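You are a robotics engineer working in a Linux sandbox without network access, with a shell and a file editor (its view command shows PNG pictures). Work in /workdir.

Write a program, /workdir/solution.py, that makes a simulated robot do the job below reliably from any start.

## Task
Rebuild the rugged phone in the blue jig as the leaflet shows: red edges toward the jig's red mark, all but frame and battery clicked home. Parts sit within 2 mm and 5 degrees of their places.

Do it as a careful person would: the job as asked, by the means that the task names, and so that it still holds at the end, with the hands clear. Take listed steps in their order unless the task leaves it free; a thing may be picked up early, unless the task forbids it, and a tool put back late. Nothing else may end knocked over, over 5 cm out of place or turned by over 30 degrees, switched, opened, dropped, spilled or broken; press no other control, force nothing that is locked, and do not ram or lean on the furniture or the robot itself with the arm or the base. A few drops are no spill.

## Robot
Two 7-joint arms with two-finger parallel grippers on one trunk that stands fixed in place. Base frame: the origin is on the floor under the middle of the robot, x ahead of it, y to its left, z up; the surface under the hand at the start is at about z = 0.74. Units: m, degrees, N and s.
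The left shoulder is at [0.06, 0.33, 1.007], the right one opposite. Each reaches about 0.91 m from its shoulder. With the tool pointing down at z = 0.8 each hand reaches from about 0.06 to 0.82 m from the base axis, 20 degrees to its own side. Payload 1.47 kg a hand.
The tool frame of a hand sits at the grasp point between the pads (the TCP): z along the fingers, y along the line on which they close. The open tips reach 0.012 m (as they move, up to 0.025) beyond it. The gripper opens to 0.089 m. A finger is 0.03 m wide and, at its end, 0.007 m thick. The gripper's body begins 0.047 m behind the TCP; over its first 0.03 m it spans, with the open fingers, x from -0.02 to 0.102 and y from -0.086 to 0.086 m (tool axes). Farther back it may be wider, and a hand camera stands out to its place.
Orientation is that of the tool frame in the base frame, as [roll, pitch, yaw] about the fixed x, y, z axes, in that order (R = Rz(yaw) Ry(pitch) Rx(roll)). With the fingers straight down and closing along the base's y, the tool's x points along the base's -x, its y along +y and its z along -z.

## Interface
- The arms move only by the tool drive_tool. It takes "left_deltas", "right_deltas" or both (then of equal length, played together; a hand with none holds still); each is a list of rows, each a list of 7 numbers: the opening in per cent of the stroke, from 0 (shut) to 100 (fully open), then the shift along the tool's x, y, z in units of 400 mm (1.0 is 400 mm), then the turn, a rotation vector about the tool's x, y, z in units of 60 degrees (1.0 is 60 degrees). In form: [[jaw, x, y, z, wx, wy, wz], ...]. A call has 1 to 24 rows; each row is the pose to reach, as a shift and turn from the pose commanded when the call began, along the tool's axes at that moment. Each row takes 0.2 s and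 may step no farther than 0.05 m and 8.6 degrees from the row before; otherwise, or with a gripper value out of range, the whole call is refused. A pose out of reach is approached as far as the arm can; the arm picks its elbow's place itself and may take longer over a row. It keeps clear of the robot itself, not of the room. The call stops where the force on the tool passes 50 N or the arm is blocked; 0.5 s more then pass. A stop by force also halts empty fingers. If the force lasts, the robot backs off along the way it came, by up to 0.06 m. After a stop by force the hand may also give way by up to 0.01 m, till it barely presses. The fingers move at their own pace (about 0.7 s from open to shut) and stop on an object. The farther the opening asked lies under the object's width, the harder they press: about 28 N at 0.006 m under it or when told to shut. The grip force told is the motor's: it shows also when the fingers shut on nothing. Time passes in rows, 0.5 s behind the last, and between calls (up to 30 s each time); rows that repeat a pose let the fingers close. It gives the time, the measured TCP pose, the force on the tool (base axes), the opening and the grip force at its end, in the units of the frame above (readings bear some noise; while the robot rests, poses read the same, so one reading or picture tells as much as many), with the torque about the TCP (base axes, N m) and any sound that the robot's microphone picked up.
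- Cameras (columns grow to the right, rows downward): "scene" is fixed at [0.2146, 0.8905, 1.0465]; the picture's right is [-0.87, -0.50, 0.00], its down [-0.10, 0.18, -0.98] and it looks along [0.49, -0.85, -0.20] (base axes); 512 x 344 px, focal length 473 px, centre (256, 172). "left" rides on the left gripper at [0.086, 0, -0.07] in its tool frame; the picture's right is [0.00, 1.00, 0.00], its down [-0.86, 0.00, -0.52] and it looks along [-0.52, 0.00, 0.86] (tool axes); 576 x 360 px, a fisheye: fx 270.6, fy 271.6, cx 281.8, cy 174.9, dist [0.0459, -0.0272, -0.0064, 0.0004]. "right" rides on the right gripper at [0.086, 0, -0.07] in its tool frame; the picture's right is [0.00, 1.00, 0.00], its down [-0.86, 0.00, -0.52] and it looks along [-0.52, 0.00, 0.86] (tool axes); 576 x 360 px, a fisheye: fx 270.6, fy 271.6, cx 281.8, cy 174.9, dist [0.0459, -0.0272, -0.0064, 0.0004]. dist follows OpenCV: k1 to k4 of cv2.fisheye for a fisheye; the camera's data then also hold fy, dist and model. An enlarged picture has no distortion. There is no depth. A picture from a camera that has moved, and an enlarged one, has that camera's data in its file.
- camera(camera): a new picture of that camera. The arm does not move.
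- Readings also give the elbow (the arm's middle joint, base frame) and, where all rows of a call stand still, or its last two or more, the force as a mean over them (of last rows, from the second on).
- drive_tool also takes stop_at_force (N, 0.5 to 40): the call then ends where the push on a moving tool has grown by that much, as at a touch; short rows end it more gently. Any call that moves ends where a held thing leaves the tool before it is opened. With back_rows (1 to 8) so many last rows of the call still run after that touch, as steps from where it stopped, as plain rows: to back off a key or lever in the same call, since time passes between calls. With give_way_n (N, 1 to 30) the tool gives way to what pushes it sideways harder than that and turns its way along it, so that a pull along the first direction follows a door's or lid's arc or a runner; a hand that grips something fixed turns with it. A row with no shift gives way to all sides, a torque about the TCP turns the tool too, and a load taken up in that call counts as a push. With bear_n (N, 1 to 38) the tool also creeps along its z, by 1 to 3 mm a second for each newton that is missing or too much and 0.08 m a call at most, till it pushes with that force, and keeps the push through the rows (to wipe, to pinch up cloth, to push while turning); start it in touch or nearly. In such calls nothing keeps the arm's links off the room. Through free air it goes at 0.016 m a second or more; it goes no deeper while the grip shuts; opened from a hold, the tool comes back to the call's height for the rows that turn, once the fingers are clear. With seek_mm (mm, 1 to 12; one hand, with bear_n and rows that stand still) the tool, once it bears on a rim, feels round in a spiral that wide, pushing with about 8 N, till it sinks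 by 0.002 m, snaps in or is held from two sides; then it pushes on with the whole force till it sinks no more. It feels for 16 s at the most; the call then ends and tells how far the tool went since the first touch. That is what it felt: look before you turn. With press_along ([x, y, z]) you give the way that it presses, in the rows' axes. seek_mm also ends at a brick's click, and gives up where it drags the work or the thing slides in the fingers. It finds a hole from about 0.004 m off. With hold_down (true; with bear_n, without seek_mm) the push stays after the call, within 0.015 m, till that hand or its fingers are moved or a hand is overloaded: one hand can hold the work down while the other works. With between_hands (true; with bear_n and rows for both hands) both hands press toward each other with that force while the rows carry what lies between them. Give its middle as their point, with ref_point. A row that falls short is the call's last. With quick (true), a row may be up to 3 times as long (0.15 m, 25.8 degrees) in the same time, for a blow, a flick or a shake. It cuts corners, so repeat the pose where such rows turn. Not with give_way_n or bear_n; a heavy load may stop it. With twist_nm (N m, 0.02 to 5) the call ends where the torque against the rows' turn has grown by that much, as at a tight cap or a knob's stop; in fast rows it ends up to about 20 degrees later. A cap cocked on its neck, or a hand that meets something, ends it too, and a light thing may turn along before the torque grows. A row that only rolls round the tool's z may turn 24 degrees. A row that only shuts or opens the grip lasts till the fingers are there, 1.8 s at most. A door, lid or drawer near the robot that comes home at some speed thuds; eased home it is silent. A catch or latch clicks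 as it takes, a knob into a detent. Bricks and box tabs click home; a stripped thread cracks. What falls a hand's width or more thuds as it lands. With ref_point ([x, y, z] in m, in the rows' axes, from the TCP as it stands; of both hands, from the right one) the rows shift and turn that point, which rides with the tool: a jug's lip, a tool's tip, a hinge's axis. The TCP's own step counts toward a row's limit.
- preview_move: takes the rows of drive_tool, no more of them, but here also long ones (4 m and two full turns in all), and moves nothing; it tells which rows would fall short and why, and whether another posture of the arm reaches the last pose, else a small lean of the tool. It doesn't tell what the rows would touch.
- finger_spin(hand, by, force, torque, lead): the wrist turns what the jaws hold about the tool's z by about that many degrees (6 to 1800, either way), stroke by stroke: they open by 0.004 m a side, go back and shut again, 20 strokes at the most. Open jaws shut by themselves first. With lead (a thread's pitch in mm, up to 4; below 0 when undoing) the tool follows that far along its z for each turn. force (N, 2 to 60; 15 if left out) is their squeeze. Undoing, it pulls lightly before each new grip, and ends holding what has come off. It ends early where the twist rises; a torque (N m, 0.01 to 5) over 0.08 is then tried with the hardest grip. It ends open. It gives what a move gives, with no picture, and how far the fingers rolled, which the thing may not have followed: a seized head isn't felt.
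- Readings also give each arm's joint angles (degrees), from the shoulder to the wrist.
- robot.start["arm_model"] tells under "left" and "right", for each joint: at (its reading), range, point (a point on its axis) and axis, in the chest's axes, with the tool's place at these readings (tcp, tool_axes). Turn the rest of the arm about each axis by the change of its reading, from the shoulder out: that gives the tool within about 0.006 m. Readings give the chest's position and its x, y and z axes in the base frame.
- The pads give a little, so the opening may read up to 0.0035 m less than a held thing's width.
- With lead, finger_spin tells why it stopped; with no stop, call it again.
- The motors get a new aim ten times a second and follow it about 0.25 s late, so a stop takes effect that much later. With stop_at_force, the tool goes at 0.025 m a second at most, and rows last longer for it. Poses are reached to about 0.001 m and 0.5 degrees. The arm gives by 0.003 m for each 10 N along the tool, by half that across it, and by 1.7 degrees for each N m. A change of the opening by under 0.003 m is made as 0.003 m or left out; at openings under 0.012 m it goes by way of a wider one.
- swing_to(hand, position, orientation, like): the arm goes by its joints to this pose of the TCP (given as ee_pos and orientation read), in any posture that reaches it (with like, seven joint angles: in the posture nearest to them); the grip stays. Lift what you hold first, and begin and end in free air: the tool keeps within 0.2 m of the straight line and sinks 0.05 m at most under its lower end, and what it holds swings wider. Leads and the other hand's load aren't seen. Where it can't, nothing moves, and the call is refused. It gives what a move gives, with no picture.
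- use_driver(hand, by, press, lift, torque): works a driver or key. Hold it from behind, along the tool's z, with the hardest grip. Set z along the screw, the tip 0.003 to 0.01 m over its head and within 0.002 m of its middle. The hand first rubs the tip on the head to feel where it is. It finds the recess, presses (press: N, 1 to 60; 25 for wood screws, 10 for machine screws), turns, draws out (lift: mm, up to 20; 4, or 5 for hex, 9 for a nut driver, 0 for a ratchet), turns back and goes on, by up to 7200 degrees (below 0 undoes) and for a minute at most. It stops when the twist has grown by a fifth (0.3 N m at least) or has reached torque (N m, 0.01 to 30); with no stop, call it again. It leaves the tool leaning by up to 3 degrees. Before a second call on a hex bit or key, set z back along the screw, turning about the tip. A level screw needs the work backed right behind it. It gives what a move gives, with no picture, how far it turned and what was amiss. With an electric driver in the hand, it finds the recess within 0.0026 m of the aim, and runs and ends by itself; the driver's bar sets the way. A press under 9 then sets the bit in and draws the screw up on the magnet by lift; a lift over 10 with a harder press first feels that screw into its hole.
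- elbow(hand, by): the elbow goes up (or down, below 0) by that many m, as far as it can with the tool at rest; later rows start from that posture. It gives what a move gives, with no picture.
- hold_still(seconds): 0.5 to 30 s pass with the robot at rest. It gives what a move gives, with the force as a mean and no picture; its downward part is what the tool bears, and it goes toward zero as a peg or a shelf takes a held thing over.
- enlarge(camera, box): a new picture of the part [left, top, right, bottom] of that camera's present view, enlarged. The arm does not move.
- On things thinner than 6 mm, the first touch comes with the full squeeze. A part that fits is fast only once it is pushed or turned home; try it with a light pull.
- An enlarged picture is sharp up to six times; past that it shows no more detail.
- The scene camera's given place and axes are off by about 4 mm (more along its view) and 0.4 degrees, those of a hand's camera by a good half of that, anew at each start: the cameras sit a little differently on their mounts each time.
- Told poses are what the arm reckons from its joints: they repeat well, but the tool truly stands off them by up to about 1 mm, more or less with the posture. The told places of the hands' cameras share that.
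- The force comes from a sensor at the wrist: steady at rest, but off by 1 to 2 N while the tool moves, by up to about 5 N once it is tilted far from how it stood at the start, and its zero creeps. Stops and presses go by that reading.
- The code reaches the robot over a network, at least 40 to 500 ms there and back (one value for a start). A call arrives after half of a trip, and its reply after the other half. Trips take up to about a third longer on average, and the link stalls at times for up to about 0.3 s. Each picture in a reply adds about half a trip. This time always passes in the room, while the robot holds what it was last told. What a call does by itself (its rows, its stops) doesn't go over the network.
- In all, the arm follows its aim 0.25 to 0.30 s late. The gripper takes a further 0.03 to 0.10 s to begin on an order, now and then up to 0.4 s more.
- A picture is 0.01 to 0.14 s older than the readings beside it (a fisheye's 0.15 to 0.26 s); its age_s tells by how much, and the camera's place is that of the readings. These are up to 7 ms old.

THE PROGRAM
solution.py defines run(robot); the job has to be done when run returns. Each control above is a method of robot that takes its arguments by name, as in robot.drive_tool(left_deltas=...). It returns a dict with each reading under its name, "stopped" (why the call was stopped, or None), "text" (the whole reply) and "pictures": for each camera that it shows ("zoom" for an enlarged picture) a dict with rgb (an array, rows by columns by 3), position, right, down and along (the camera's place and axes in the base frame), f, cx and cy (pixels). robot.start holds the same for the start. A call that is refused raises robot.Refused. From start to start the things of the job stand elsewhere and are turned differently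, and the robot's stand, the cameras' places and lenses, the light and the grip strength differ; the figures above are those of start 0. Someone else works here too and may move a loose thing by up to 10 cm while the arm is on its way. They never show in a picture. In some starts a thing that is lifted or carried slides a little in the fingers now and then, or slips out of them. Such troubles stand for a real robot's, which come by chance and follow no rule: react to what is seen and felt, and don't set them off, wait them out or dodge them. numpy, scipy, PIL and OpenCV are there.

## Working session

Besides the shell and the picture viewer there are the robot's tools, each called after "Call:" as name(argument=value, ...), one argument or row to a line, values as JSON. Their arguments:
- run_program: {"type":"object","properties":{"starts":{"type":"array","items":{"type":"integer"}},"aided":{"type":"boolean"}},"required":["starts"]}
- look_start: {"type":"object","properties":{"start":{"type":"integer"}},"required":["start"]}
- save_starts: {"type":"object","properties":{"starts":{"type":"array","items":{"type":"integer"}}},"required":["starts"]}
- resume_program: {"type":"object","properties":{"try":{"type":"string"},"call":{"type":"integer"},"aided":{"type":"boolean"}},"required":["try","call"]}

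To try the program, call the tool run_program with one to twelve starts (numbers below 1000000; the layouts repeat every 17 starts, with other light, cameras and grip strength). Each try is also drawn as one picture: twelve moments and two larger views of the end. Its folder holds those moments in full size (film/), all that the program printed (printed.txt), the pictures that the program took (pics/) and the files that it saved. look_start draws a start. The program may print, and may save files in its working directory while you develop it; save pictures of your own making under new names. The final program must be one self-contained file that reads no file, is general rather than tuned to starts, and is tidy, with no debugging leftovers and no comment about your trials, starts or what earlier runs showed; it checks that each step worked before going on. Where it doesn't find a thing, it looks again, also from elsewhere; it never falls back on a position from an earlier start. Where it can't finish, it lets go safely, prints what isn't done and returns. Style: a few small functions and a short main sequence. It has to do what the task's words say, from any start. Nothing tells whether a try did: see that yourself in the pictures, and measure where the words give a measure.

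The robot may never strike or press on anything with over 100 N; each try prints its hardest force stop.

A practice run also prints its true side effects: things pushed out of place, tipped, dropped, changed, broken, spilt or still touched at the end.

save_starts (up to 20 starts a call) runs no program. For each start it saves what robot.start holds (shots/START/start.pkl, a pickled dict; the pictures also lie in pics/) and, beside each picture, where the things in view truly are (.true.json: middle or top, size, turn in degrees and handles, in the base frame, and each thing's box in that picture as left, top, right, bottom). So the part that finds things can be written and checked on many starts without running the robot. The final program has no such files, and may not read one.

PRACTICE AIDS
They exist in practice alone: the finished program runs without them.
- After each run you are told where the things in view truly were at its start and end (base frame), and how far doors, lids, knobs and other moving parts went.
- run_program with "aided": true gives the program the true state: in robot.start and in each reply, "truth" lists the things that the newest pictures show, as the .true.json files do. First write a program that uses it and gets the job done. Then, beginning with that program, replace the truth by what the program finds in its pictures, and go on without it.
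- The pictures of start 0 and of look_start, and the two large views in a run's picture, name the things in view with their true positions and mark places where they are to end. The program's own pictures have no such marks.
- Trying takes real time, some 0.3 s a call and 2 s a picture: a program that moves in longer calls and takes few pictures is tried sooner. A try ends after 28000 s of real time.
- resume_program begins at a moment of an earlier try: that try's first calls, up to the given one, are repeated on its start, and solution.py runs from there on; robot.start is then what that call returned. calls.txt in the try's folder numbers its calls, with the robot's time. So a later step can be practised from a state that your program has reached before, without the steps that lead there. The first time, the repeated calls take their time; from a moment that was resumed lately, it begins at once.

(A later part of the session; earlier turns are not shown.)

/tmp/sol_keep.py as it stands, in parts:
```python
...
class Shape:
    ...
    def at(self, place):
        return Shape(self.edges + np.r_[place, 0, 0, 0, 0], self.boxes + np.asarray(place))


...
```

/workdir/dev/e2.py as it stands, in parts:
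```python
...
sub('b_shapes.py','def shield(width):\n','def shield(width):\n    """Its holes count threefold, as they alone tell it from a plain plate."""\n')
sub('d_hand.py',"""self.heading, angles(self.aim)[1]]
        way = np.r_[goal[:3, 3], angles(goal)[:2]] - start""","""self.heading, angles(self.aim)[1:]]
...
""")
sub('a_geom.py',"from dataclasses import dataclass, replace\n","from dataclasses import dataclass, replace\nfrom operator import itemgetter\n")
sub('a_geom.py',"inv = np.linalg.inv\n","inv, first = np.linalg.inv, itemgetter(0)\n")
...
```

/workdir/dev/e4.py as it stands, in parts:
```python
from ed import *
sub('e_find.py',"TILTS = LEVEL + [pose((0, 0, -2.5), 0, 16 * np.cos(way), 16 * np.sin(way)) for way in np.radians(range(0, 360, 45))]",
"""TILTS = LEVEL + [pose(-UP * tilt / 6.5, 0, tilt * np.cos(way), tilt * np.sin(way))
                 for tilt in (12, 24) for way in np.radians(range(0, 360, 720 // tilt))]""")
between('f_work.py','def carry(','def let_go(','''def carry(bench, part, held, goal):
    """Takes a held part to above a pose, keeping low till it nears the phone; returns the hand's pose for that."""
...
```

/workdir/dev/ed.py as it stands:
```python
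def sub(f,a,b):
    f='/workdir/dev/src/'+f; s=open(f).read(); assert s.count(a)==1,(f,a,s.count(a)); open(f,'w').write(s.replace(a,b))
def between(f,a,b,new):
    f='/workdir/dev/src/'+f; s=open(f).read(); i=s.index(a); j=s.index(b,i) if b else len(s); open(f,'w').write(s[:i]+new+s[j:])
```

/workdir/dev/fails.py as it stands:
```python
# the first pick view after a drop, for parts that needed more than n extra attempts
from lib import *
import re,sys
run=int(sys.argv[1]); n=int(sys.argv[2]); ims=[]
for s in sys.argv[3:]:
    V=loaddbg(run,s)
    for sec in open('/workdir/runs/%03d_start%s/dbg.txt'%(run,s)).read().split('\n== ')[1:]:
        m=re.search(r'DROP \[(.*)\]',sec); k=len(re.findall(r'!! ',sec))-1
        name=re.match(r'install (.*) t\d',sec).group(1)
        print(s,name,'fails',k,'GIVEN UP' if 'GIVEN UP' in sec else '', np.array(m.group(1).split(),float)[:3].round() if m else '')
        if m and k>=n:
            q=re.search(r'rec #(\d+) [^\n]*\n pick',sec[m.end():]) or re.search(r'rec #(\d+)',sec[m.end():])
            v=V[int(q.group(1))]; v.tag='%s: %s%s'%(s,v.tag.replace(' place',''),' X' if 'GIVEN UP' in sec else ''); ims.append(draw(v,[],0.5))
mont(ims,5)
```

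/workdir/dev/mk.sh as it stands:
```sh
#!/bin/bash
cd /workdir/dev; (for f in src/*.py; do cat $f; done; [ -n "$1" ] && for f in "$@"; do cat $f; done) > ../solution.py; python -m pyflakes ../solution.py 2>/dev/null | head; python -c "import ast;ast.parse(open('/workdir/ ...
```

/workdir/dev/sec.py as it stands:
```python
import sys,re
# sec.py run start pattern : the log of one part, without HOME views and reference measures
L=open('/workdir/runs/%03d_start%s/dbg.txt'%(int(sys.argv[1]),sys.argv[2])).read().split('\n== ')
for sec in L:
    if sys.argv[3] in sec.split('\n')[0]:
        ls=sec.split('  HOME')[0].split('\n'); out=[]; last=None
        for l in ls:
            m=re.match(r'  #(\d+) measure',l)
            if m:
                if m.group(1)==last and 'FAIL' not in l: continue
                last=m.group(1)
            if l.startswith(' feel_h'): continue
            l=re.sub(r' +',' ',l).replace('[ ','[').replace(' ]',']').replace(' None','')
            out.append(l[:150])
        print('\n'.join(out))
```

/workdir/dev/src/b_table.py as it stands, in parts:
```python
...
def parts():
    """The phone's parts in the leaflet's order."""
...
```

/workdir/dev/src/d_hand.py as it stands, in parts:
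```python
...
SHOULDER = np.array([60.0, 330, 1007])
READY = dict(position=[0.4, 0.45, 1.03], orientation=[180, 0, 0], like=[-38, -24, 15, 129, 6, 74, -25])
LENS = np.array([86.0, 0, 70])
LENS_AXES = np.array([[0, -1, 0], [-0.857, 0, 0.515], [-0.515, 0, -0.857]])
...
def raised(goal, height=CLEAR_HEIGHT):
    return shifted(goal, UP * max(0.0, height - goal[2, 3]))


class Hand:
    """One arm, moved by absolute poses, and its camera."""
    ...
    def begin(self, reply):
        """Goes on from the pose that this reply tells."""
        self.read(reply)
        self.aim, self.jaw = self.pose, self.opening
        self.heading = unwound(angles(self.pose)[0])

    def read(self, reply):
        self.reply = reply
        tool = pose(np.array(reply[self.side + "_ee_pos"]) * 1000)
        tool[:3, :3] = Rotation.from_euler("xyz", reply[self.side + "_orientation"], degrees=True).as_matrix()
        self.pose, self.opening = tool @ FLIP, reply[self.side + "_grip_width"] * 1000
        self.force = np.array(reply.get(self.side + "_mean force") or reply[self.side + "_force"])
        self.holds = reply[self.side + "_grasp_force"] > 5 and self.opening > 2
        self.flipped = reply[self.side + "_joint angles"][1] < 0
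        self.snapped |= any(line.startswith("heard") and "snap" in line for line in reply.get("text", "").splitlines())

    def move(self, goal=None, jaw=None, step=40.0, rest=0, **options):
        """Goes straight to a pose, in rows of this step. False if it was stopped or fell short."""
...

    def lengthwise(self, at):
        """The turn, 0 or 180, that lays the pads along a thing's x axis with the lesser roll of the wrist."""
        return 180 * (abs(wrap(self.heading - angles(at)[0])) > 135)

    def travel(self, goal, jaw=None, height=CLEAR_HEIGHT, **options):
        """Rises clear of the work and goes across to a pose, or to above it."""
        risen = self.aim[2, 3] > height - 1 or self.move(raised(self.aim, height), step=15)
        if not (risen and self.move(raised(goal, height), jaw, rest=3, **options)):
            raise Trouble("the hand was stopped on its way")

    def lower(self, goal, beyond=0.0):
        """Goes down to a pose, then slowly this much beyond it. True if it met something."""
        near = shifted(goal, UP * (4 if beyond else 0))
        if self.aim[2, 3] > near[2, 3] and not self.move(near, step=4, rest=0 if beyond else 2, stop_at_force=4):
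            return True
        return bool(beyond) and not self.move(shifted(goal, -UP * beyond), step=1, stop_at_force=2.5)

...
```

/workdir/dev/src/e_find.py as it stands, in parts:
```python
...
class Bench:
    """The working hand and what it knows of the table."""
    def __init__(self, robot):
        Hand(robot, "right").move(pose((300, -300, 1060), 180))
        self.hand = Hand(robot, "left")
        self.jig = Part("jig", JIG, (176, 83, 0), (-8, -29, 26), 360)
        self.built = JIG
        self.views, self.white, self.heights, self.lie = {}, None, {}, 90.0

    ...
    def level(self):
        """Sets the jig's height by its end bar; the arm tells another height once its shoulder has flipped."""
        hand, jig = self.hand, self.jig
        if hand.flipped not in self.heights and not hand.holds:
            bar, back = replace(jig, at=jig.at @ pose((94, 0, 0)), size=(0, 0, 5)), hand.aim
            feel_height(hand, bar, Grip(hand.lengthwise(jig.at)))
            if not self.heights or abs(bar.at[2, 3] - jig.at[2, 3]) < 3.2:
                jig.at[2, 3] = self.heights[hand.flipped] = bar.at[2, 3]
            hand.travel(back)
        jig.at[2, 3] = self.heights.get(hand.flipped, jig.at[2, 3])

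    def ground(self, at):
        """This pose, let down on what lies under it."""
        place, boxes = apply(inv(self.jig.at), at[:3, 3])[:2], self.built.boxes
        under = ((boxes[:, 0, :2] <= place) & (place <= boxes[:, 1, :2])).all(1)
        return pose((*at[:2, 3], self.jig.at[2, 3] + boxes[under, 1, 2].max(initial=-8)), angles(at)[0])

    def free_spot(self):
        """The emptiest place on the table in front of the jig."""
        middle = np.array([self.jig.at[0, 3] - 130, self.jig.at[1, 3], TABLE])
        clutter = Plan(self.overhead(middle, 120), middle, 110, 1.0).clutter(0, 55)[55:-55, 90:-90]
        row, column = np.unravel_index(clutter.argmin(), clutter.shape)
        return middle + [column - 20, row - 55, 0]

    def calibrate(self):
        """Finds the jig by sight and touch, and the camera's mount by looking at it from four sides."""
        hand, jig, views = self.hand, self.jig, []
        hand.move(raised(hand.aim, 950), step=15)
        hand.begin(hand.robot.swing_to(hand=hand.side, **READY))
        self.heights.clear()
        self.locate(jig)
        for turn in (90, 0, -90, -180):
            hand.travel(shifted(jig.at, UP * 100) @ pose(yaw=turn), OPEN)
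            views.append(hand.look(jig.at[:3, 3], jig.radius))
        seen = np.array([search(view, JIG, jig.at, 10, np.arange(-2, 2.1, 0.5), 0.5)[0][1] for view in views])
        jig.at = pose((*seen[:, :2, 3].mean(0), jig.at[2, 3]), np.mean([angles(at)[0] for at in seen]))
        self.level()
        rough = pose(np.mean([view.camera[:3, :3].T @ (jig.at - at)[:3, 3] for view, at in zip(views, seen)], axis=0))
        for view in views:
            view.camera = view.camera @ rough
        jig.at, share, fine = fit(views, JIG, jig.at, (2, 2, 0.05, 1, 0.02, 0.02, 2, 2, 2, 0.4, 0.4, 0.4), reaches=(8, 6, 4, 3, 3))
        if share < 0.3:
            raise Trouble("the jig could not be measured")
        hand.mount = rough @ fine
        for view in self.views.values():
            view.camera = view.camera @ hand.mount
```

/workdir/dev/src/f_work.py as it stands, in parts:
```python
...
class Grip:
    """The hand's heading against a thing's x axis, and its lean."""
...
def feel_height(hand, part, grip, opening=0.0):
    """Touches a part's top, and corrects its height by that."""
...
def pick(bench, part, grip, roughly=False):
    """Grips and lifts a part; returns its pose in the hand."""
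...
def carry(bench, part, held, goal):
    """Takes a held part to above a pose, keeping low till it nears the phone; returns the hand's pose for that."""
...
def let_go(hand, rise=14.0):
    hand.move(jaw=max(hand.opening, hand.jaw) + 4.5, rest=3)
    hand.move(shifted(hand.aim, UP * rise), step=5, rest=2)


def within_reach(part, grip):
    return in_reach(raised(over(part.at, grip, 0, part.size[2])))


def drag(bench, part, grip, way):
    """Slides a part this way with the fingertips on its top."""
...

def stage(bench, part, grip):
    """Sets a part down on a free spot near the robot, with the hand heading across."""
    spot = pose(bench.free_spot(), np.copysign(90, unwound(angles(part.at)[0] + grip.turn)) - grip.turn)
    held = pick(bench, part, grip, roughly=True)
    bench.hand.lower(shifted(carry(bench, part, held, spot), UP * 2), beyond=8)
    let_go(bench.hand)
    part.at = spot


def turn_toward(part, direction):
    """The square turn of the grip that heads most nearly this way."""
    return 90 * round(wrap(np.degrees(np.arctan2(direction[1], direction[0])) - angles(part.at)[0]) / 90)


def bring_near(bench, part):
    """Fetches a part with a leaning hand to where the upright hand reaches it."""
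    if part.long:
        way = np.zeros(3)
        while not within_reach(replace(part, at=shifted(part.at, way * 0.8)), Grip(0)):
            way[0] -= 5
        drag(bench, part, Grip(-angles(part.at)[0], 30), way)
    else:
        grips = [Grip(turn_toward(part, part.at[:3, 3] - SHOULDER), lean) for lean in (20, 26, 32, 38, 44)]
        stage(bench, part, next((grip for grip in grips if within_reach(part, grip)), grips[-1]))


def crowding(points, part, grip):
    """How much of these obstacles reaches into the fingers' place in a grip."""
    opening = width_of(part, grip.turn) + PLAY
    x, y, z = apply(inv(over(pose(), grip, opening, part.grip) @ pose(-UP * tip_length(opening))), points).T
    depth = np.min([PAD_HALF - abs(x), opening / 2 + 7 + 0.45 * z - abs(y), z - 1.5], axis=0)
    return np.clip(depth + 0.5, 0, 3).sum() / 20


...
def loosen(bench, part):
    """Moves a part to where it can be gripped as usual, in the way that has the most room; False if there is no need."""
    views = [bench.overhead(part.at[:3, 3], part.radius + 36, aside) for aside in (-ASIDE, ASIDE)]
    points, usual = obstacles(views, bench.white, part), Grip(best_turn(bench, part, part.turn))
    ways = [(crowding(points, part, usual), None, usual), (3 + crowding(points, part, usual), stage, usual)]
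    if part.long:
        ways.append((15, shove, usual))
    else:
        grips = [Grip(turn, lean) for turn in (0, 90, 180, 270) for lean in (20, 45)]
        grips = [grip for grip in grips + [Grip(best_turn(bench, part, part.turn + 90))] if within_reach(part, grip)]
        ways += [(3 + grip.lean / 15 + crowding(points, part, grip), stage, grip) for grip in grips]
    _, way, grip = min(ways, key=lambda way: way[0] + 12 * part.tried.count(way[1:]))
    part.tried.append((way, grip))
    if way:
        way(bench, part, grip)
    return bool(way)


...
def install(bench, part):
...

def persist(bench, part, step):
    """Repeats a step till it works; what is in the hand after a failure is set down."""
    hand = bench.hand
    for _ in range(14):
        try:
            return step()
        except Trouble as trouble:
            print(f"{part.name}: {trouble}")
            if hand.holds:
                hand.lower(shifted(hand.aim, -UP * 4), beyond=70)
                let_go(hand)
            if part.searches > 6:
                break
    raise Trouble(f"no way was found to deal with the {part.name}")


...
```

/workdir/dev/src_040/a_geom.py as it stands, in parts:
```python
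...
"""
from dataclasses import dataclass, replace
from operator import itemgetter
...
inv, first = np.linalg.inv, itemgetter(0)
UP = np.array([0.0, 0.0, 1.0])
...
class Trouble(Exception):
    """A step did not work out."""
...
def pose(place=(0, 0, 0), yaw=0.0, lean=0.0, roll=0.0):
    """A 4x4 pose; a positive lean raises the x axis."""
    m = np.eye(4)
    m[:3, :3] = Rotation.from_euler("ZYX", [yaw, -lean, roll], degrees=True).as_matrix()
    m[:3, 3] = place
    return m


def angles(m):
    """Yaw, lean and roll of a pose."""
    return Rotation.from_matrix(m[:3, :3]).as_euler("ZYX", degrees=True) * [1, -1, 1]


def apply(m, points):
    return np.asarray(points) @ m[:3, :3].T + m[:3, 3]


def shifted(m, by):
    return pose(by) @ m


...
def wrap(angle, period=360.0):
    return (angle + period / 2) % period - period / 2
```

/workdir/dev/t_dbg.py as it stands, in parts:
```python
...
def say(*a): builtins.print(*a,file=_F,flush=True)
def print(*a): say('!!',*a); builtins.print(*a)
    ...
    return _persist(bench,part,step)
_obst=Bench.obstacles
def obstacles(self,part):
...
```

Call:
run_program(
  starts=[3],
  aided=true,
)

```text
start 3: the program ran to its end; ended at 332 s after 116 calls; force stops 0; side effects: none; picture: runs/046_start3/film.png
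truly, at the start (base frame, m): screen frame middle [0.628, 0.201, 0.744], turned -92.0 degrees; thick battery middle [0.692, 0.048, 0.755], turned -83.0 degrees; logic board middle [0.518, 0.028, 0.753], turned -83.0 degrees; charging board middle [0.603, 0.038, 0.753], turned -83.0 degrees; main camera middle [0.484, 0.419, 0.754], turned -96.0 degrees; wide camera middle [0.479, 0.367, 0.754], turned -96.0 degrees; earpiece middle [0.54, 0.413, 0.754], turned -96.0 degrees; large shield middle [0.535, 0.362, 0.753], turned -96.0 degrees; small shield middle [0.596, 0.407, 0.753], turned -96.0 degrees; loudspeaker middle [0.59, 0.356, 0.754], turned -96.0 degrees; vibration motor middle [0.652, 0.401, 0.754], turned -96.0 degrees; back shell middle [0.721, 0.193, 0.747], turned -81.0 degrees; lens cover middle [0.646, 0.35, 0.753], turned -96.0 degrees; finger sensor middle [0.707, 0.396, 0.753], turned -96.0 degrees; card hatch middle [0.702, 0.344, 0.753], turned -96.0 degrees; microscope head middle [0.564, -0.085, 0.8], turned -90.0 degrees
truly, at the end (base frame, m): screen frame middle [0.628, 0.201, 0.744], turned -92.0 degrees; thick battery middle [0.692, 0.048, 0.755], turned -83.0 degrees; logic board middle [0.518, 0.028, 0.753], turned -83.0 degrees; charging board middle [0.603, 0.038, 0.753], turned -83.0 degrees; main camera middle [0.484, 0.419, 0.754], turned -96.0 degrees; wide camera middle [0.479, 0.367, 0.754], turned -96.0 degrees; earpiece middle [0.54, 0.413, 0.754], turned -96.0 degrees; large shield middle [0.535, 0.362, 0.753], turned -96.0 degrees; small shield middle [0.596, 0.407, 0.753], turned -96.0 degrees; loudspeaker middle [0.59, 0.356, 0.754], turned -96.0 degrees; back shell middle [0.721, 0.193, 0.747], turned -81.0 degrees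; lens cover middle [0.646, 0.35, 0.753], turned -96.0 degrees; finger sensor middle [0.707, 0.396, 0.753], turned -96.0 degrees; card hatch middle [0.702, 0.344, 0.753], turned -96.0 degrees; long parts board middle [0.593, 0.382, 0.745], turned -96.0 degrees; screw pot middle [0.63, 0.497, 0.752], turned -90.0 degrees
] [-155, -66, 121, 68, 31, 112, 147]
(520, 420) 45 -90 ok [-14, -19, 2, 144, 16, 25, -25] [-7, 30, -25, 108, 50, 81, -147]
(520, 130) 20 0 ok [-19, -15, 44, 136, -7, 28, 33] [-20, 16, 44, 132, -49, 24, 64]
(520, 130) 20 90 ok [-21, -16, 47, 136, -4, 27, 30] [-13, 34, 50, 108, -45, 71, 148]
(520, 130) 20 180 ok [-21, -16, 46, 136, -4, 27, 30] [-110, -51, 114, 96, 47, 87, 171]
(520, 130) 20 -90 ok [-20, -16, 45, 136, -5, 27, 31] [-4, 16, 23, 126, 23, 35, -90]
(520, 130) 45 0 ok [-15, -15, 41, 136, -9, 27, 34] [-79, -43, 102, 149, -33, -24, 79]
(520, 130) 45 90 ok [-13, -14, 39, 136, -10, 27, 35] [7, 48, 44, 89, -57, 100, 156]
(520, 130) 45 180 ok [-16, -15, 41, 136, -8, 27, 34] [44, 72, -63, 54, 56, 125, 176]
(520, 130) 45 -90 ok [144, 23, -119, 136, 12, 28, 19] [148, -23, -138, 127, 49, 40, -123]
(620, 330) 20 0 ok [93, 15, -95, 126, 32, 27, -23] [50, 30, -50, 121, 50, 26, -35]
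(620, 330) 20 90 ok [94, 13, -96, 126, 27, 26, -19] [62, 60, -72, 102, 42, 60, 69]
(620, 330) 20 180 ok [94, 12, -96, 126, 26, 26, -19] [41, 70, -76, 75, 57, 100, 150]
(620, 330) 20 -90 ok [95, 12, -96, 126, 26, 26, -19] [27, 35, -41, 101, 48, 64, -125]
(620, 330) 45 0 ok [97, 10, -98, 127, 21, 25, -16] [43, 25, -39, 123, 144, 9, -128]
(620, 330) 45 90 ok [61, -3, -61, 127, -5, 23, 4] [58, 52, -54, 98, -4, 58, 106]
(620, 330) 45 180 FAIL go 0 [60, -3, -60, 127, -6, 23, 4] [16, 77, -43, 21, 16, 122, 139] ['left hand out of reach, approached as far as the arm can: row 2 (row 2: the arm is stretched; short by 0.008 m']
(620, 330) 45 -90 ok [-32, -2, 32, 127, 1, 23, -1] [-42, 41, 32, 97, 26, 62, -120]
(700, 420) 20 0 ok [-35, 0, 25, 126, 12, 24, -20] [-24, 34, 17, 103, -13, 25, -1]
(700, 420) 20 90 ok [-38, 0, 28, 125, 12, 25, -19] [-9, 43, 10, 80, -31, 60, 104]
(700, 420) 20 180 FAIL go 0 [-37, 0, 28, 126, 12, 24, -20] [-5, 70, -3, 27, -4, 102, 160] ['left hand out of reach, approached as far as the arm can: row 5 (row 5: the arm is stretched; short by 0.008 m']
(700, 420) 20 -90 ok [-32, 0, 22, 125, 11, 25, -18] [-32, 51, 28, 72, -2, 66, -101]
(700, 420) 45 0 ok [-33, 0, 24, 125, 12, 25, -20] [-31, 34, 25, 123, 9, -19, -25]
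(700, 420) 45 90 ok [-32, 0, 22, 125, 12, 25, -19] [4, 48, 4, 76, -51, 72, 121]
(700, 420) 45 180 FAIL go 0 [-33, 0, 23, 125, 12, 24, -19] [3, 72, 5, 24, -37, 110, 126] ['left hand out of reach, approached as far as the arm can: row 19 (row 19: the arm is stretched; short by 0.007']
(700, 420) 45 -90 ok [-32, 0, 22, 126, 12, 24, -20] [-37, 64, 30, 56, 16, 81, -114]
```

```bash
cd /workdir; head -8 runs/046_start3/printed.txt | cut -c1-330
```

```text
(520, 420) 20 0 ok [-29, -19, 17, 143, 26, 27, -32] [-30, 6, 19, 144, 10, 11, -21]
(520, 420) 20 90 ok [-31, -19, 19, 143, 26, 27, -32] [-121, -27, 115, 130, 7, 37, 81]
(520, 420) 20 180 ok [-28, -19, 15, 144, 25, 26, -32] [-135, -48, 112, 105, 37, 79, 142]
(520, 420) 20 -90 ok [-25, -19, 13, 144, 23, 26, -30] [-17, 16, -1, 122, 25, 52, -125]
(520, 420) 45 0 ok [-23, -19, 11, 144, 22, 26, -29] [7, 5, -17, 142, 145, 14, -152]
(520, 420) 45 90 ok [-19, -19, 7, 144, 20, 26, -28] [-104, -53, 107, 129, 8, 40, 92]
(520, 420) 45 180 ok [-18, -19, 6, 144, 18, 25, -26] [-155, -66, 121, 68, 31, 112, 147]
(520, 420) 45 -90 ok [-14, -19, 2, 144, 16, 25, -25] [-7, 30, -25, 108, 50, 81, -147]
```

```bash
cd /workdir/dev; cat > /tmp/e.py <<'E'
import sys; sys.path.insert(0,'/workdir/dev')
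from ed import *
sub('a_geom.py','from dataclasses import','from contextlib import suppress\nfrom dataclasses import')
sub('d_hand.py','''READY = dict(position=[0.4, 0.45, 1.03], orientation=[180, 0, 0], like=[-38, -24, 15, 129, 6, 74, -25])
''','''PARK = np.array([400.0, 400, 1030])
''')
sub('d_hand.py','''        self.flipped = reply[self.side + "_joint angles"][1] < 0
''','''        self.joints = reply[self.side + "_joint angles"]
''')
sub('d_hand.py','''    def lengthwise(self''','''    def park(self):
        """Goes up out of the way, and brings the wrist to the middle of its range."""
        self.move(raised(self.aim, 950), step=15)
        self.move(pose(PARK, *angles(self.aim)))
        with suppress(self.robot.Refused):
            self.begin(self.robot.swing_to(hand=self.side, position=(PARK / 1000).tolist(), orientation=[180, 0, 0],
                                           like=[*self.joints[:4], 0, 70, -25]))

    def lengthwise(self''')
sub('e_find.py','''        hand.move(raised(hand.aim, 950), step=15)
        hand.begin(hand.robot.swing_to(hand=hand.side, **READY))
''','')
sub('e_find.py','''        self.hand = Hand(robot, "left")
''','''        self.hand = Hand(robot, "left")
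        self.hand.park()
''')
between('e_find.py','''        hand, jig = self.hand, self.jig
        if hand.flipped not in''','    def ground(','''        hand, jig = self.hand, self.jig
        if hand.flipped() not in self.heights and not hand.holds:
            bar, back = replace(jig, at=jig.at @ pose((94, 0, 0)), size=(0, 0, 5)), hand.aim
            feel_height(hand, bar, Grip(hand.lengthwise(jig.at)))
            if not self.heights or abs(bar.at[2, 3] - jig.at[2, 3]) < 3.2:
                jig.at[2, 3] = self.heights[hand.flipped()] = bar.at[2, 3]
            hand.travel(back)
        jig.at[2, 3] = self.heights.get(hand.flipped(), jig.at[2, 3])

''')
sub('d_hand.py','''    def lengthwise(self''','''    def flipped(self):
        return self.joints[1] < 0

    def lengthwise(self''')
between('f_work.py','def stage(','def turn_toward','''def stage(bench, part, grip):
    """Sets a part down on a free spot near the robot."""
    spot = pose(bench.free_spot(), angles(part.at if grip.lean else bench.jig.at)[0])
    held = pick(bench, part, grip, roughly=True)
    bench.hand.lower(shifted(carry(bench, part, held, spot), UP * 2), beyond=8)
    let_go(bench.hand)
    bench.hand.park()
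    part.at = spot


''')
between('f_work.py','def turn_toward','def crowding','''def bring_near(bench, part):
    """Fetches a part with a leaning hand to where the upright hand reaches it."""
    if part.long:
        way = np.zeros(3)
        while not within_reach(replace(part, at=shifted(part.at, way * 0.8)), Grip(0)):
            way[0] -= 5
        drag(bench, part, Grip(-angles(part.at)[0], 30), way)
    else:
        x, y, _ = apply(inv(part.at), SHOULDER)
        grips = [Grip(90 * round(np.arctan2(-y, -x) * 2 / np.pi), lean) for lean in (20, 26, 32, 38, 44)]
        stage(bench, part, next((grip for grip in grips if within_reach(part, grip)), grips[-1]))


''')
sub('f_work.py','''        grips = [Grip(turn, lean) for turn in (0, 90, 180, 270) for lean in (20, 45)]
''','''        grips = [Grip(turn, lean) for turn in (0, 90, 180, 270) for lean in (20, 45)
                 if lean < 30 or abs(wrap(angles(part.at)[0] + turn)) > 50]  # a steep lean straight ahead would flip the wrist
''')
between('f_work.py','def persist(',None,'''def withdraw(hand):
    """Sets down what is in the hand, and parks the arm."""
    if hand.holds:
        hand.lower(shifted(hand.aim, -UP * 4), beyond=70)
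        let_go(hand)
    hand.park()


def persist(bench, part, step):
    """Repeats a step till it works."""
    for _ in range(14):
        try:
            return step()
        except Trouble as trouble:
            print(f"{part.name}: {trouble}")
            withdraw(bench.hand)
            if part.searches > 6:
                break
    raise Trouble(f"no way was found to deal with the {part.name}")


def run(robot):
    bench, todo = Bench(robot), parts()
    try:
        persist(bench, bench.jig, bench.calibrate)
        while todo:
            persist(bench, todo[0], lambda: install(bench, todo[0]))
            todo.pop(0)
    except (Trouble, robot.Refused) as trouble:
        print(f"Stopped: {trouble}. Not fitted: {', '.join(part.name for part in todo)}.")
    withdraw(bench.hand)
''')
s=open('/workdir/dev/t_dbg.py').read()
s=s[:s.index('_obst=Bench.obstacles')]+'''_obst=obstacles
def obstacles(views,white,part):
    r=_obst(views,white,part); LOG[-1]['stereo']=(part.name,part.at.copy(),white); say('  stereo #%d'%(len(LOG)-1),len(r),
        ' | '.join(' '.join('%.0f'%crowding(r,part,Grip(t,l)) for t in (0,90,180,270)) for l in (0,20,45))); return r
'''
open('/workdir/dev/t_dbg.py','w').write(s)
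E
python /tmp/e.py; grep -n "hand.holds\|\.holds" src/*.py; ./mk.sh t_dbg.py; cp -r src src_047
```

```text
src/d_hand.py:47:        self.holds = reply[self.side + "_grasp_force"] > 5 and self.opening > 2
src/e_find.py:130:        if hand.flipped() not in self.heights and not hand.holds:
src/f_work.py:67:    if not hand.holds:
src/f_work.py:260:    if hand.holds:
```

```bash
cd /workdir/dev; cat >> t_drop.py <<'E'
_survey=Bench.survey
def survey(self,offset):
    if _PART[0] is not None and _PART[0].name in _done and _PART[0].searches>=1 and _PART[0].radius<25:
        _PART[0].searches=9; raise Trouble('TEST: no more surveys')
    return _survey(self,offset)
Bench.survey=survey
_PART=[None]; _inst=install
def install(bench,part):
    _PART[0]=part; return _inst(bench,part)
E
sed -i 's/^SEED=0/SEED=1/' t_drop.py; ./mk.sh t_dbg.py t_drop.py
```

```text
(no output)
```

Call:
run_program(
  starts=[3,6,13,16],
  aided=true,
)

```text
start 3: the program ran to its end; ended at 3349 s after 1837 calls; force stops 0; side effects: none; picture: runs/047_start3/film.png
truly, at the start (base frame, m): screen frame middle [0.628, 0.201, 0.744], turned -92.0 degrees; thick battery middle [0.692, 0.048, 0.755], turned -83.0 degrees; logic board middle [0.518, 0.028, 0.753], turned -83.0 degrees; charging board middle [0.603, 0.038, 0.753], turned -83.0 degrees; main camera middle [0.484, 0.419, 0.754], turned -96.0 degrees; wide camera middle [0.479, 0.367, 0.754], turned -96.0 degrees; earpiece middle [0.54, 0.413, 0.754], turned -96.0 degrees; large shield middle [0.535, 0.362, 0.753], turned -96.0 degrees; small shield middle [0.596, 0.407, 0.753], turned -96.0 degrees; loudspeaker middle [0.59, 0.356, 0.754], turned -96.0 degrees; vibration motor middle [0.652,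 0.401, 0.754], turned -96.0 degrees; back shell middle [0.721, 0.193, 0.747], turned -81.0 degrees; lens cover middle [0.646, 0.35, 0.753], turned -96.0 degrees; finger sensor middle [0.707, 0.396, 0.753], turned -96.0 degrees; card hatch middle [0.702, 0.344, 0.753], turned -96.0 degrees; microscope head middle [0.564, -0.085, 0.8], turned -90.0 degrees
truly, at the end (base frame, m): 
earpiece: it does not lie loose where it was seen
earpiece: TEST: no more surveys
main camera: it does not lie loose where it was seen
main camera: TEST: no more surveys
large shield: the hand was stopped on its way
large shield: TEST: no more surveys
loudspeaker: it does not lie loose where it was seen
loudspeaker: TEST: no more surveys
thick battery: it did not go home
thick battery: it did not go home
thick battery: it did not go home
thick battery: it did not go home
thick battery: it did not go home
thick battery: it did not go home
thick battery: it did not go home
thick battery: it did not go home
thick battery: it did not go home
thick battery: it lies beside its seat
thick battery: it did not go home
thick battery: it did not go home
thick battery: it lies beside its seat
thick battery: it lies beside its seat
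Stopped: no way was found to deal with the thick battery. Not fitted: thick battery, back shell, lens cover, finger sensor, card hatch.

start 6: the program ran to its end; ended at 2243 s after 1089 calls; force stops 0; side effects: none; picture: runs/047_start6/film.png
truly, at the start (base frame, m): screen frame middle [0.418, 0.213, 0.744], turned 59.0 degrees; thick battery middle [0.671, 0.028, 0.755], turned -89.0 degrees; logic board middle [0.496, 0.025, 0.753], turned -89.0 degrees; charging board middle [0.581, 0.026, 0.753], turned -89.0 degrees; main camera middle [0.487, 0.429, 0.754], turned -91.0 degrees; wide camera middle [0.487, 0.377, 0.754], turned -91.0 degrees; earpiece middle [0.543, 0.428, 0.754], turned -91.0 degrees; large shield middle [0.543, 0.376, 0.753], turned -91.0 degrees; small shield middle [0.599, 0.428, 0.753], turned -91.0 degrees; loudspeaker middle [0.599, 0.376, 0.754], turned -91.0 degrees; back shell middle [0.712, 0.249, 0.747], turned -95.0 degrees; lens cover middle [0.655, 0.375, 0.753], turned -91.0 degrees; finger sensor middle [0.711, 0.426, 0.753], turned -91.0 degrees; card hatch middle [0.711, 0.374, 0.753], turned -91.0 degrees; microscope head middle [0.564, -0.085, 0.8], turned -90.0 degrees; narrow parts board middle [0.586, 0.026, 0.745], turned -89.0 degrees
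truly, at the end (base frame, m): 
wide camera: it does not lie loose where it was seen
wide camera: TEST: no more surveys
main camera: it does not lie loose where it was seen
main camera: TEST: no more surveys
large shield: TEST: no more surveys
vibration motor: it does not lie loose where it was seen
vibration motor: TEST: no more surveys
finger sensor: it does not lie loose where it was seen
finger sensor: TEST: no more surveys

start 13: the program ran to its end; ended at 2050 s after 1088 calls; force stops 0; side effects: none; picture: runs/047_start13/film.png
truly, at the start (base frame, m): screen frame middle [0.636, 0.182, 0.744], turned -93.0 degrees; thick battery middle [0.616, 0.034, 0.755], turned -89.0 degrees; logic board middle [0.441, 0.03, 0.753], turned -89.0 degrees; charging board middle [0.526, 0.032, 0.753], turned -89.0 degrees; main camera middle [0.491, 0.395, 0.754], turned -83.0 degrees; wide camera middle [0.497, 0.344, 0.754], turned -83.0 degrees; earpiece middle [0.546, 0.403, 0.754], turned -83.0 degrees; large shield middle [0.553, 0.351, 0.753], turned -83.0 degrees; small shield middle [0.602, 0.41, 0.753], turned -83.0 degrees; loudspeaker middle [0.609, 0.358, 0.754], turned -83.0 degrees; vibration motor middle [0.657, 0.417, 0.754], turned -83.0 degrees; back shell middle [0.732, 0.2, 0.747], turned -92.0 degrees; lens cover middle [0.664, 0.365, 0.753], turned -83.0 degrees; finger sensor middle [0.713, 0.424, 0.753], turned -83.0 degrees; card hatch middle [0.72, 0.372, 0.753], turned -83.0 degrees; microscope head middle [0.564, -0.085, 0.8], turned -90.0 degrees
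truly, at the end (base frame, m): screen frame middle [0.525, 0.21, 0.756], turned -90.0 degrees; thick battery middle [0.526, 0.2, 0.762], turned -90.0 degrees; logic board middle [0.525, 0.254, 0.761], turned -90.0 degrees; charging board middle [0.525, 0.155, 0.761], turned -90.0 degrees; main camera middle [0.518, 0.339, 0.747], turned 90.0 degrees; wide camera middle [0.51, 0.31, 0.745], turned 177.0 degrees; earpiece middle [0.508, 0.267, 0.765], turned -91.0 degrees; large shield middle [0.543, 0.309, 0.744], turned -90.0 degrees; small shield middle [0.556, 0.312, 0.746], turned 5.0 degrees; loudspeaker middle [0.536, 0.155, 0.765], turned -90.0 degrees; vibration motor middle [0.39, 0.153, 0.743], turned -95.0 degrees; back shell middle [0.525, 0.21, 0.765], turned -90.0 degrees; lens cover middle [0.531, 0.267, 0.774], turned -90.0 degrees; finger sensor middle [0.525, 0.236, 0.774], turned -160.0 degrees; card hatch middle [0.525, 0.164, 0.774], turned -90.0 degrees; eyepiece middle [0.34, -0.274, 0.765], turned -90.0 degrees
wide camera: it was not gripped
wide camera: TEST: no more surveys
main camera: it does not lie loose where it was seen
main camera: TEST: no more surveys
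large shield: the fingers met something
large shield: TEST: no more surveys
small shield: it does not lie loose where it was seen
small shield: TEST: no more surveys
vibration motor: TEST: no more surveys

start 16: the program ran to its end; ended at 2605 s after 1243 calls; force stops 0; side effects: none; picture: runs/047_start16/film.png
truly, at the start (base frame, m): screen frame middle [0.388, 0.239, 0.744], turned 96.0 degrees; thick battery middle [0.631, 0.069, 0.755], turned -90.0 degrees; logic board middle [0.456, 0.069, 0.753], turned -90.0 degrees; charging board middle [0.541, 0.069, 0.753], turned -90.0 degrees; main camera middle [0.503, 0.469, 0.754], turned -92.0 degrees; wide camera middle [0.502, 0.417, 0.754], turned -92.0 degrees; earpiece middle [0.559, 0.467, 0.754], turned -92.0 degrees; large shield middle [0.558, 0.415, 0.753], turned -92.0 degrees; small shield middle [0.615, 0.465, 0.753], turned -92.0 degrees; loudspeaker middle [0.614, 0.413, 0.754], turned -92.0 degrees; back shell middle [0.691, 0.222, 0.747], turned -5.0 degrees; lens cover middle [0.67, 0.412, 0.753], turned -92.0 degrees; card hatch middle [0.726, 0.41, 0.753], turned -92.0 degrees; microscope head middle [0.564, -0.035, 0.8], turned -90.0 degrees; screw pot middle [0.506, 0.547, 0.752], turned -90.0 degrees; pot lid middle [0.475, 0.6, 0.744], turned -90.0 degrees
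truly, at the end (base frame, m): 
wide camera: it does not lie loose where it was seen
wide camera: TEST: no more surveys
main camera: it does not lie loose where it was seen
main camera: TEST: no more surveys
large shield: TEST: no more surveys
small shield: it does not lie loose where it was seen
small shield: TEST: no more surveys
vibration motor: TEST: no more surveys
lens cover: it was not gripped
lens cover: TEST: no more surveys
finger sensor: it does not lie loose where it was seen
finger sensor: TEST: no more surveys
card hatch: it does not lie loose where it was seen
card hatch: it does not lie loose where it was seen
card hatch: it does not lie loose where it was seen
```

```bash
cd /workdir/dev; python fails.py 47 1 3 6 13 16
```

```text
3 jig fails -1  
3 screen frame fails -1  
3 logic board fails -1  
3 charging board fails -1  
3 wide camera fails 0  [105.  23.  -8.]
3 earpiece fails 3 GIVEN UP [147.  -3.  -8.]
3 main camera fails 3 GIVEN UP [109.   4.  -8.]
3 large shield fails 3 GIVEN UP [ 32. -10.   9.]
3 small shield fails 0  [32. 16.  9.]
3 vibration motor fails 0  [-55.  14.   9.]
3 loudspeaker fails 3 GIVEN UP [-55. -10.   9.]
3 thick battery fails 15 GIVEN UP 
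6 jig fails -1  
6 screen frame fails -1  
6 logic board fails -1  
6 charging board fails -1  
6 wide camera fails 3 GIVEN UP [64.  5.  9.]
6 earpiece fails 0  [123.   3.  -8.]
6 main camera fails 3 GIVEN UP [108.   2.  -8.]
6 large shield fails 2 GIVEN UP [ 83. -14.   4.]
6 small shield fails 0  [166. -52.  -8.]
6 vibration motor fails 3 GIVEN UP [ 65. -51.  -8.]
6 loudspeaker fails 0  [-55. -12.   9.]
6 thick battery fails -1  
6 back shell fails -1  
6 lens cover fails 0  [134. -96.  -8.]
6 finger sensor fails 3 GIVEN UP [ 59. -32.  -1.]
6 card hatch fails 0  [ 144. -168.   -8.]
13 jig fails -1  
13 screen frame fails -1  
13 logic board fails -1  
13 charging board fails -1  
13 wide camera fails 3 GIVEN UP [57.  2.  9.]
13 earpiece fails 0  [58. 18.  9.]
13 main camera fails 3 GIVEN UP [105.   4.  -8.]
13 large shield fails 3 GIVEN UP [ 78. -19.   4.]
13 small shield fails 3 GIVEN UP [ 81. -11.   4.]
13 vibration motor fails 2 GIVEN UP [ 173. -114.   -8.]
13 loudspeaker fails 0  [-28. -21.   5.]
13 thick battery fails -1  
13 back shell fails -1  
13 lens cover fails 0  [ 89. -50.  -8.]
13 finger sensor fails 0  [ 40. -13.  19.]
13 card hatch fails 0  [  90. -128.   -8.]
16 jig fails -1  
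16 screen frame fails -1  
16 logic board fails -1  
16 charging board fails -1  
16 wide camera fails 3 GIVEN UP [113.  14.  -8.]
16 earpiece fails 0  [175. -22.  -8.]
16 main camera fails 3 GIVEN UP [80. -9.  4.]
16 large shield fails 2 GIVEN UP [115. -26.  -8.]
16 small shield fails 3 GIVEN UP [51.  3. 11.]
16 vibration motor fails 2 GIVEN UP [ 26. -37.  -1.]
16 loudspeaker fails 0  [ -7. -29.  -1.]
16 thick battery fails -1  
16 back shell fails -1  
16 lens cover fails 3 GIVEN UP [ 61. -12.  19.]
16 finger sensor fails 3 GIVEN UP [ 37. -13.  19.]
16 card hatch fails 3  [ 110. -160.   -8.]
```

View /tmp/a.png

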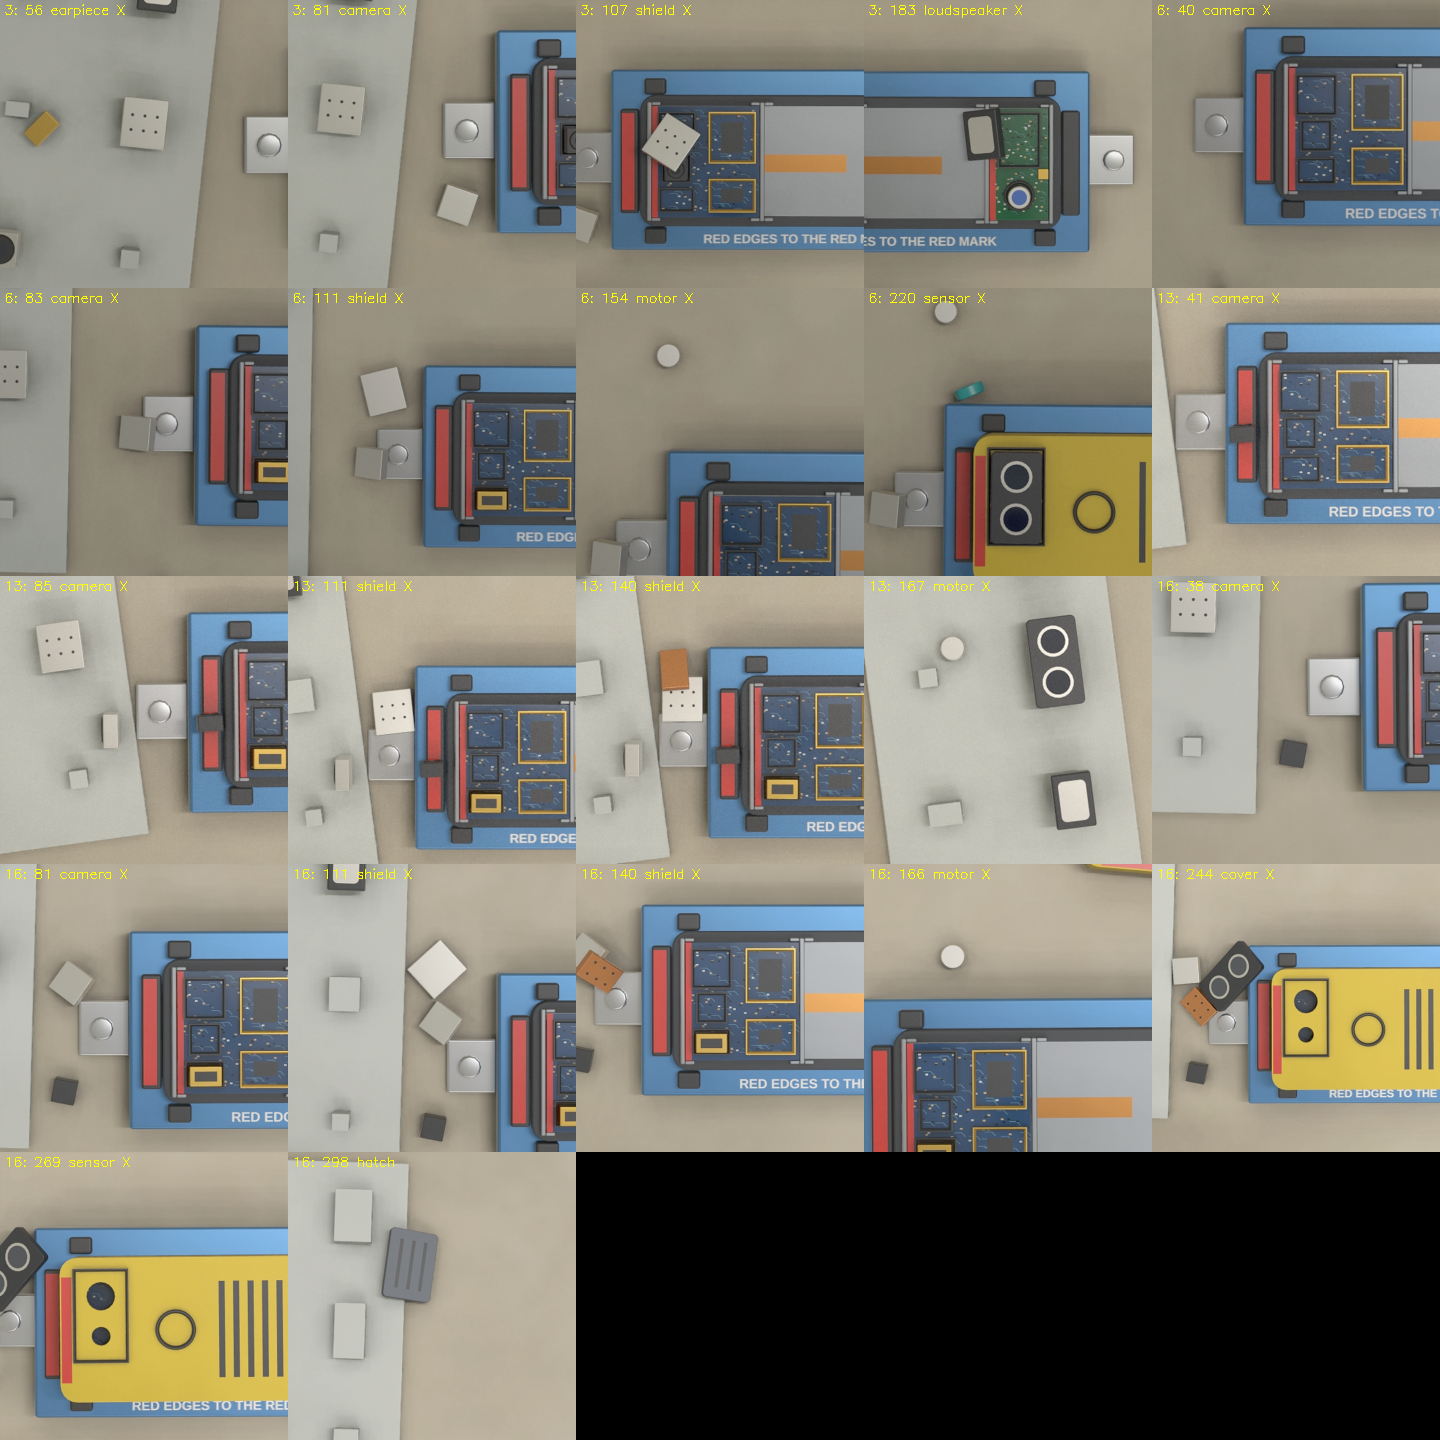

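```bash
cd /workdir/dev; python sec.py 47 3 'large shield' | sed -n '/DROP/,$p' | cut -c1-140 | head -30; echo; python sec.py 47 3 'loudspeaker' | sed -n '/DROP/,$p' | cut -c1-140| head -24; echo;  python sec.py 47 13 'large shield' | sed -n '/DROP/,$p' | cut -c1-140| head -24
```

```text
 DROP [32.33 -10.21 9.3 -0.14 0. -0.]
!! large shield: DROP
 rec #107 0.44 [534. 269. 762. 56.]
 rec all 0.29 [527. 113. 751. 0.] | 0.28 [591. 356. 751. 85.] | 0.27 [534. 266. 751. 58.] | 0.26 [527. 310. 751. 180.] | 0.25 [594. 37. 751.
 rec #124 0.36 [527. 112. 751. -0.]
 rec #125 0.28 [592. 357. 751. 175.]
 rec #126 0.31 [534. 269. 751. 58.]
 rec #127 0.27 [527. 309. 751. 180.]
 rec #128 0.29 [612. 40. 751. 7.]
 loosen large shield t912 J [-24. 16. 62. 112. -48. 43. 65.]
 rec #129 0.22 [535. 270. 762. 56.]
 rec #130 0.30 [533. 268. 762. 59.]
 stereo #130 6243 17 24 17 24 | 27 18 12 16 | 7 13 7 14
 stage large shield t918 J [-20. -10. 20. 136. 7. 23. -5.] Grip(turn=180, lean=45)
 pick large shield t920 J [-6. -45. 30. 158. 18. 34. 9.] Grip(turn=180, lean=45)
 t934 [537.9 274.7 798.7 -123.5 44.9 -0.3] F [0.1 0.6 1.5] w0.0 touch
 z 766.64
 #132 measure [534.58 268.85 766.62 55.71 0. -0.] d [-0.03 -0.61 -0.02 -0.51] 0.48 0.68
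 held [-14.78 0. -24.34 180. 45. -0.] w10.9
 t945 [538.2 274.4 806. -124. 44.9 -0.3] F [0.1 0.2 -0.1] w11.2 the held thing left the tool; the commanded pose is now the measured o
!! large shield: the hand was stopped on its way
 rec #133 0.46 [533. 265. 762. 39.]
!! large shield: TEST: no more surveys
!! GIVEN UP large shield


 DROP [-55.22 -10.39 9.3 -0.24 0. -0.]
!! loudspeaker: DROP
 rec #183 0.47 [538. 172. 762. 97.]
 rec all 0.55 [538. 171. 751. 98.] | 0.46 [590. 356. 751. 85.] | 0.43 [526. 112. 751. 89.]
 rec #200 0.55 [538. 172. 751. 97.]
 rec #201 0.38 [590. 356. 751. 86.]
 rec #202 0.40 [525. 109. 751. 91.]
 loosen loudspeaker t1461 J [-36. -24. 63. 136. 12. 28. 21.]
 rec #203 0.38 [538. 173. 762. 96.]
 rec #204 0.45 [538. 172. 762. 96.]
 stereo #204 4037 8 3 8 3 | 6 7 9 3 | 8 4 7 4
 pick loudspeaker t1466 J [-41. -11. 52. 133. 4. 23. 10.] Grip(turn=-90, lean=0.0)
 t1479 [539.4 172.6 793.4 7.6 0.1 -0.3] F [-0.5 0.3 -0.2] w0.0 touch
 z 763.10
 #205 measure FAILED 0.36 0.46
!! loudspeaker: it does not lie loose where it was seen
 rec #206 0.46 [538. 172. 763. 96.]
!! loudspeaker: TEST: no more surveys
!! GIVEN UP loudspeaker


 DROP [77.94 -18.56 3.83 4.07 0.02 -0.]
!! large shield: DROP
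 rec #111 0.28 [546. 307. 756. 97.]
 rec all 0.30 [545. 308. 751. 99.] | 0.30 [535. 32. 751. 90.] | 0.29 [527. 113. 751. 0.] | 0.26 [609. 362. 751. 99.] | 0.22 [452. 23. 751. 0
 rec #128 0.44 [546. 308. 751. 96.]
 rec #129 0.23 [536. 33. 751. -0.]
 rec #130 0.35 [528. 111. 751. -0.]
 rec #131 0.31 [610. 360. 751. -174.]
 rec #132 0.16 [450. 39. 751. -90.]
 loosen large shield t942 J [-24. -28. 65. 135. 7. 34. 39.]
 rec #133 0.31 [544. 305. 756. 97.]
 rec #134 0.35 [547. 310. 756. 97.]
 stereo #134 5391 65 96 65 96 | 17 93 125 39 | 11 36 12 82
 stage large shield t947 J [-18. -7. 15. 133. 9. 23. -11.] Grip(turn=0, lean=45)
 pick large shield t950 J [-6. -44. 30. 158. 17. 33. 9.] Grip(turn=0, lean=45)
 t968 [547.7 300.6 773.8 96.4 44.9 0.2] F [-1. -0.8 0.9] w0.0 touch
 z 741.74
 #136 measure [544.01 309.9 741.74 95.64 0. 0.] d [3.35 2.01 -0. -1.01] 0.69 0.88
 t975 [545.1 303.4 776.6 95.3 44.9 0.3] F [-1. -1. 1.5] w24.8 touch
!! large shield: the fingers met something
 rec #137 0.52 [545. 308. 742. 96.]
!! large shield: TEST: no more surveys
!! GIVEN UP large shield
```

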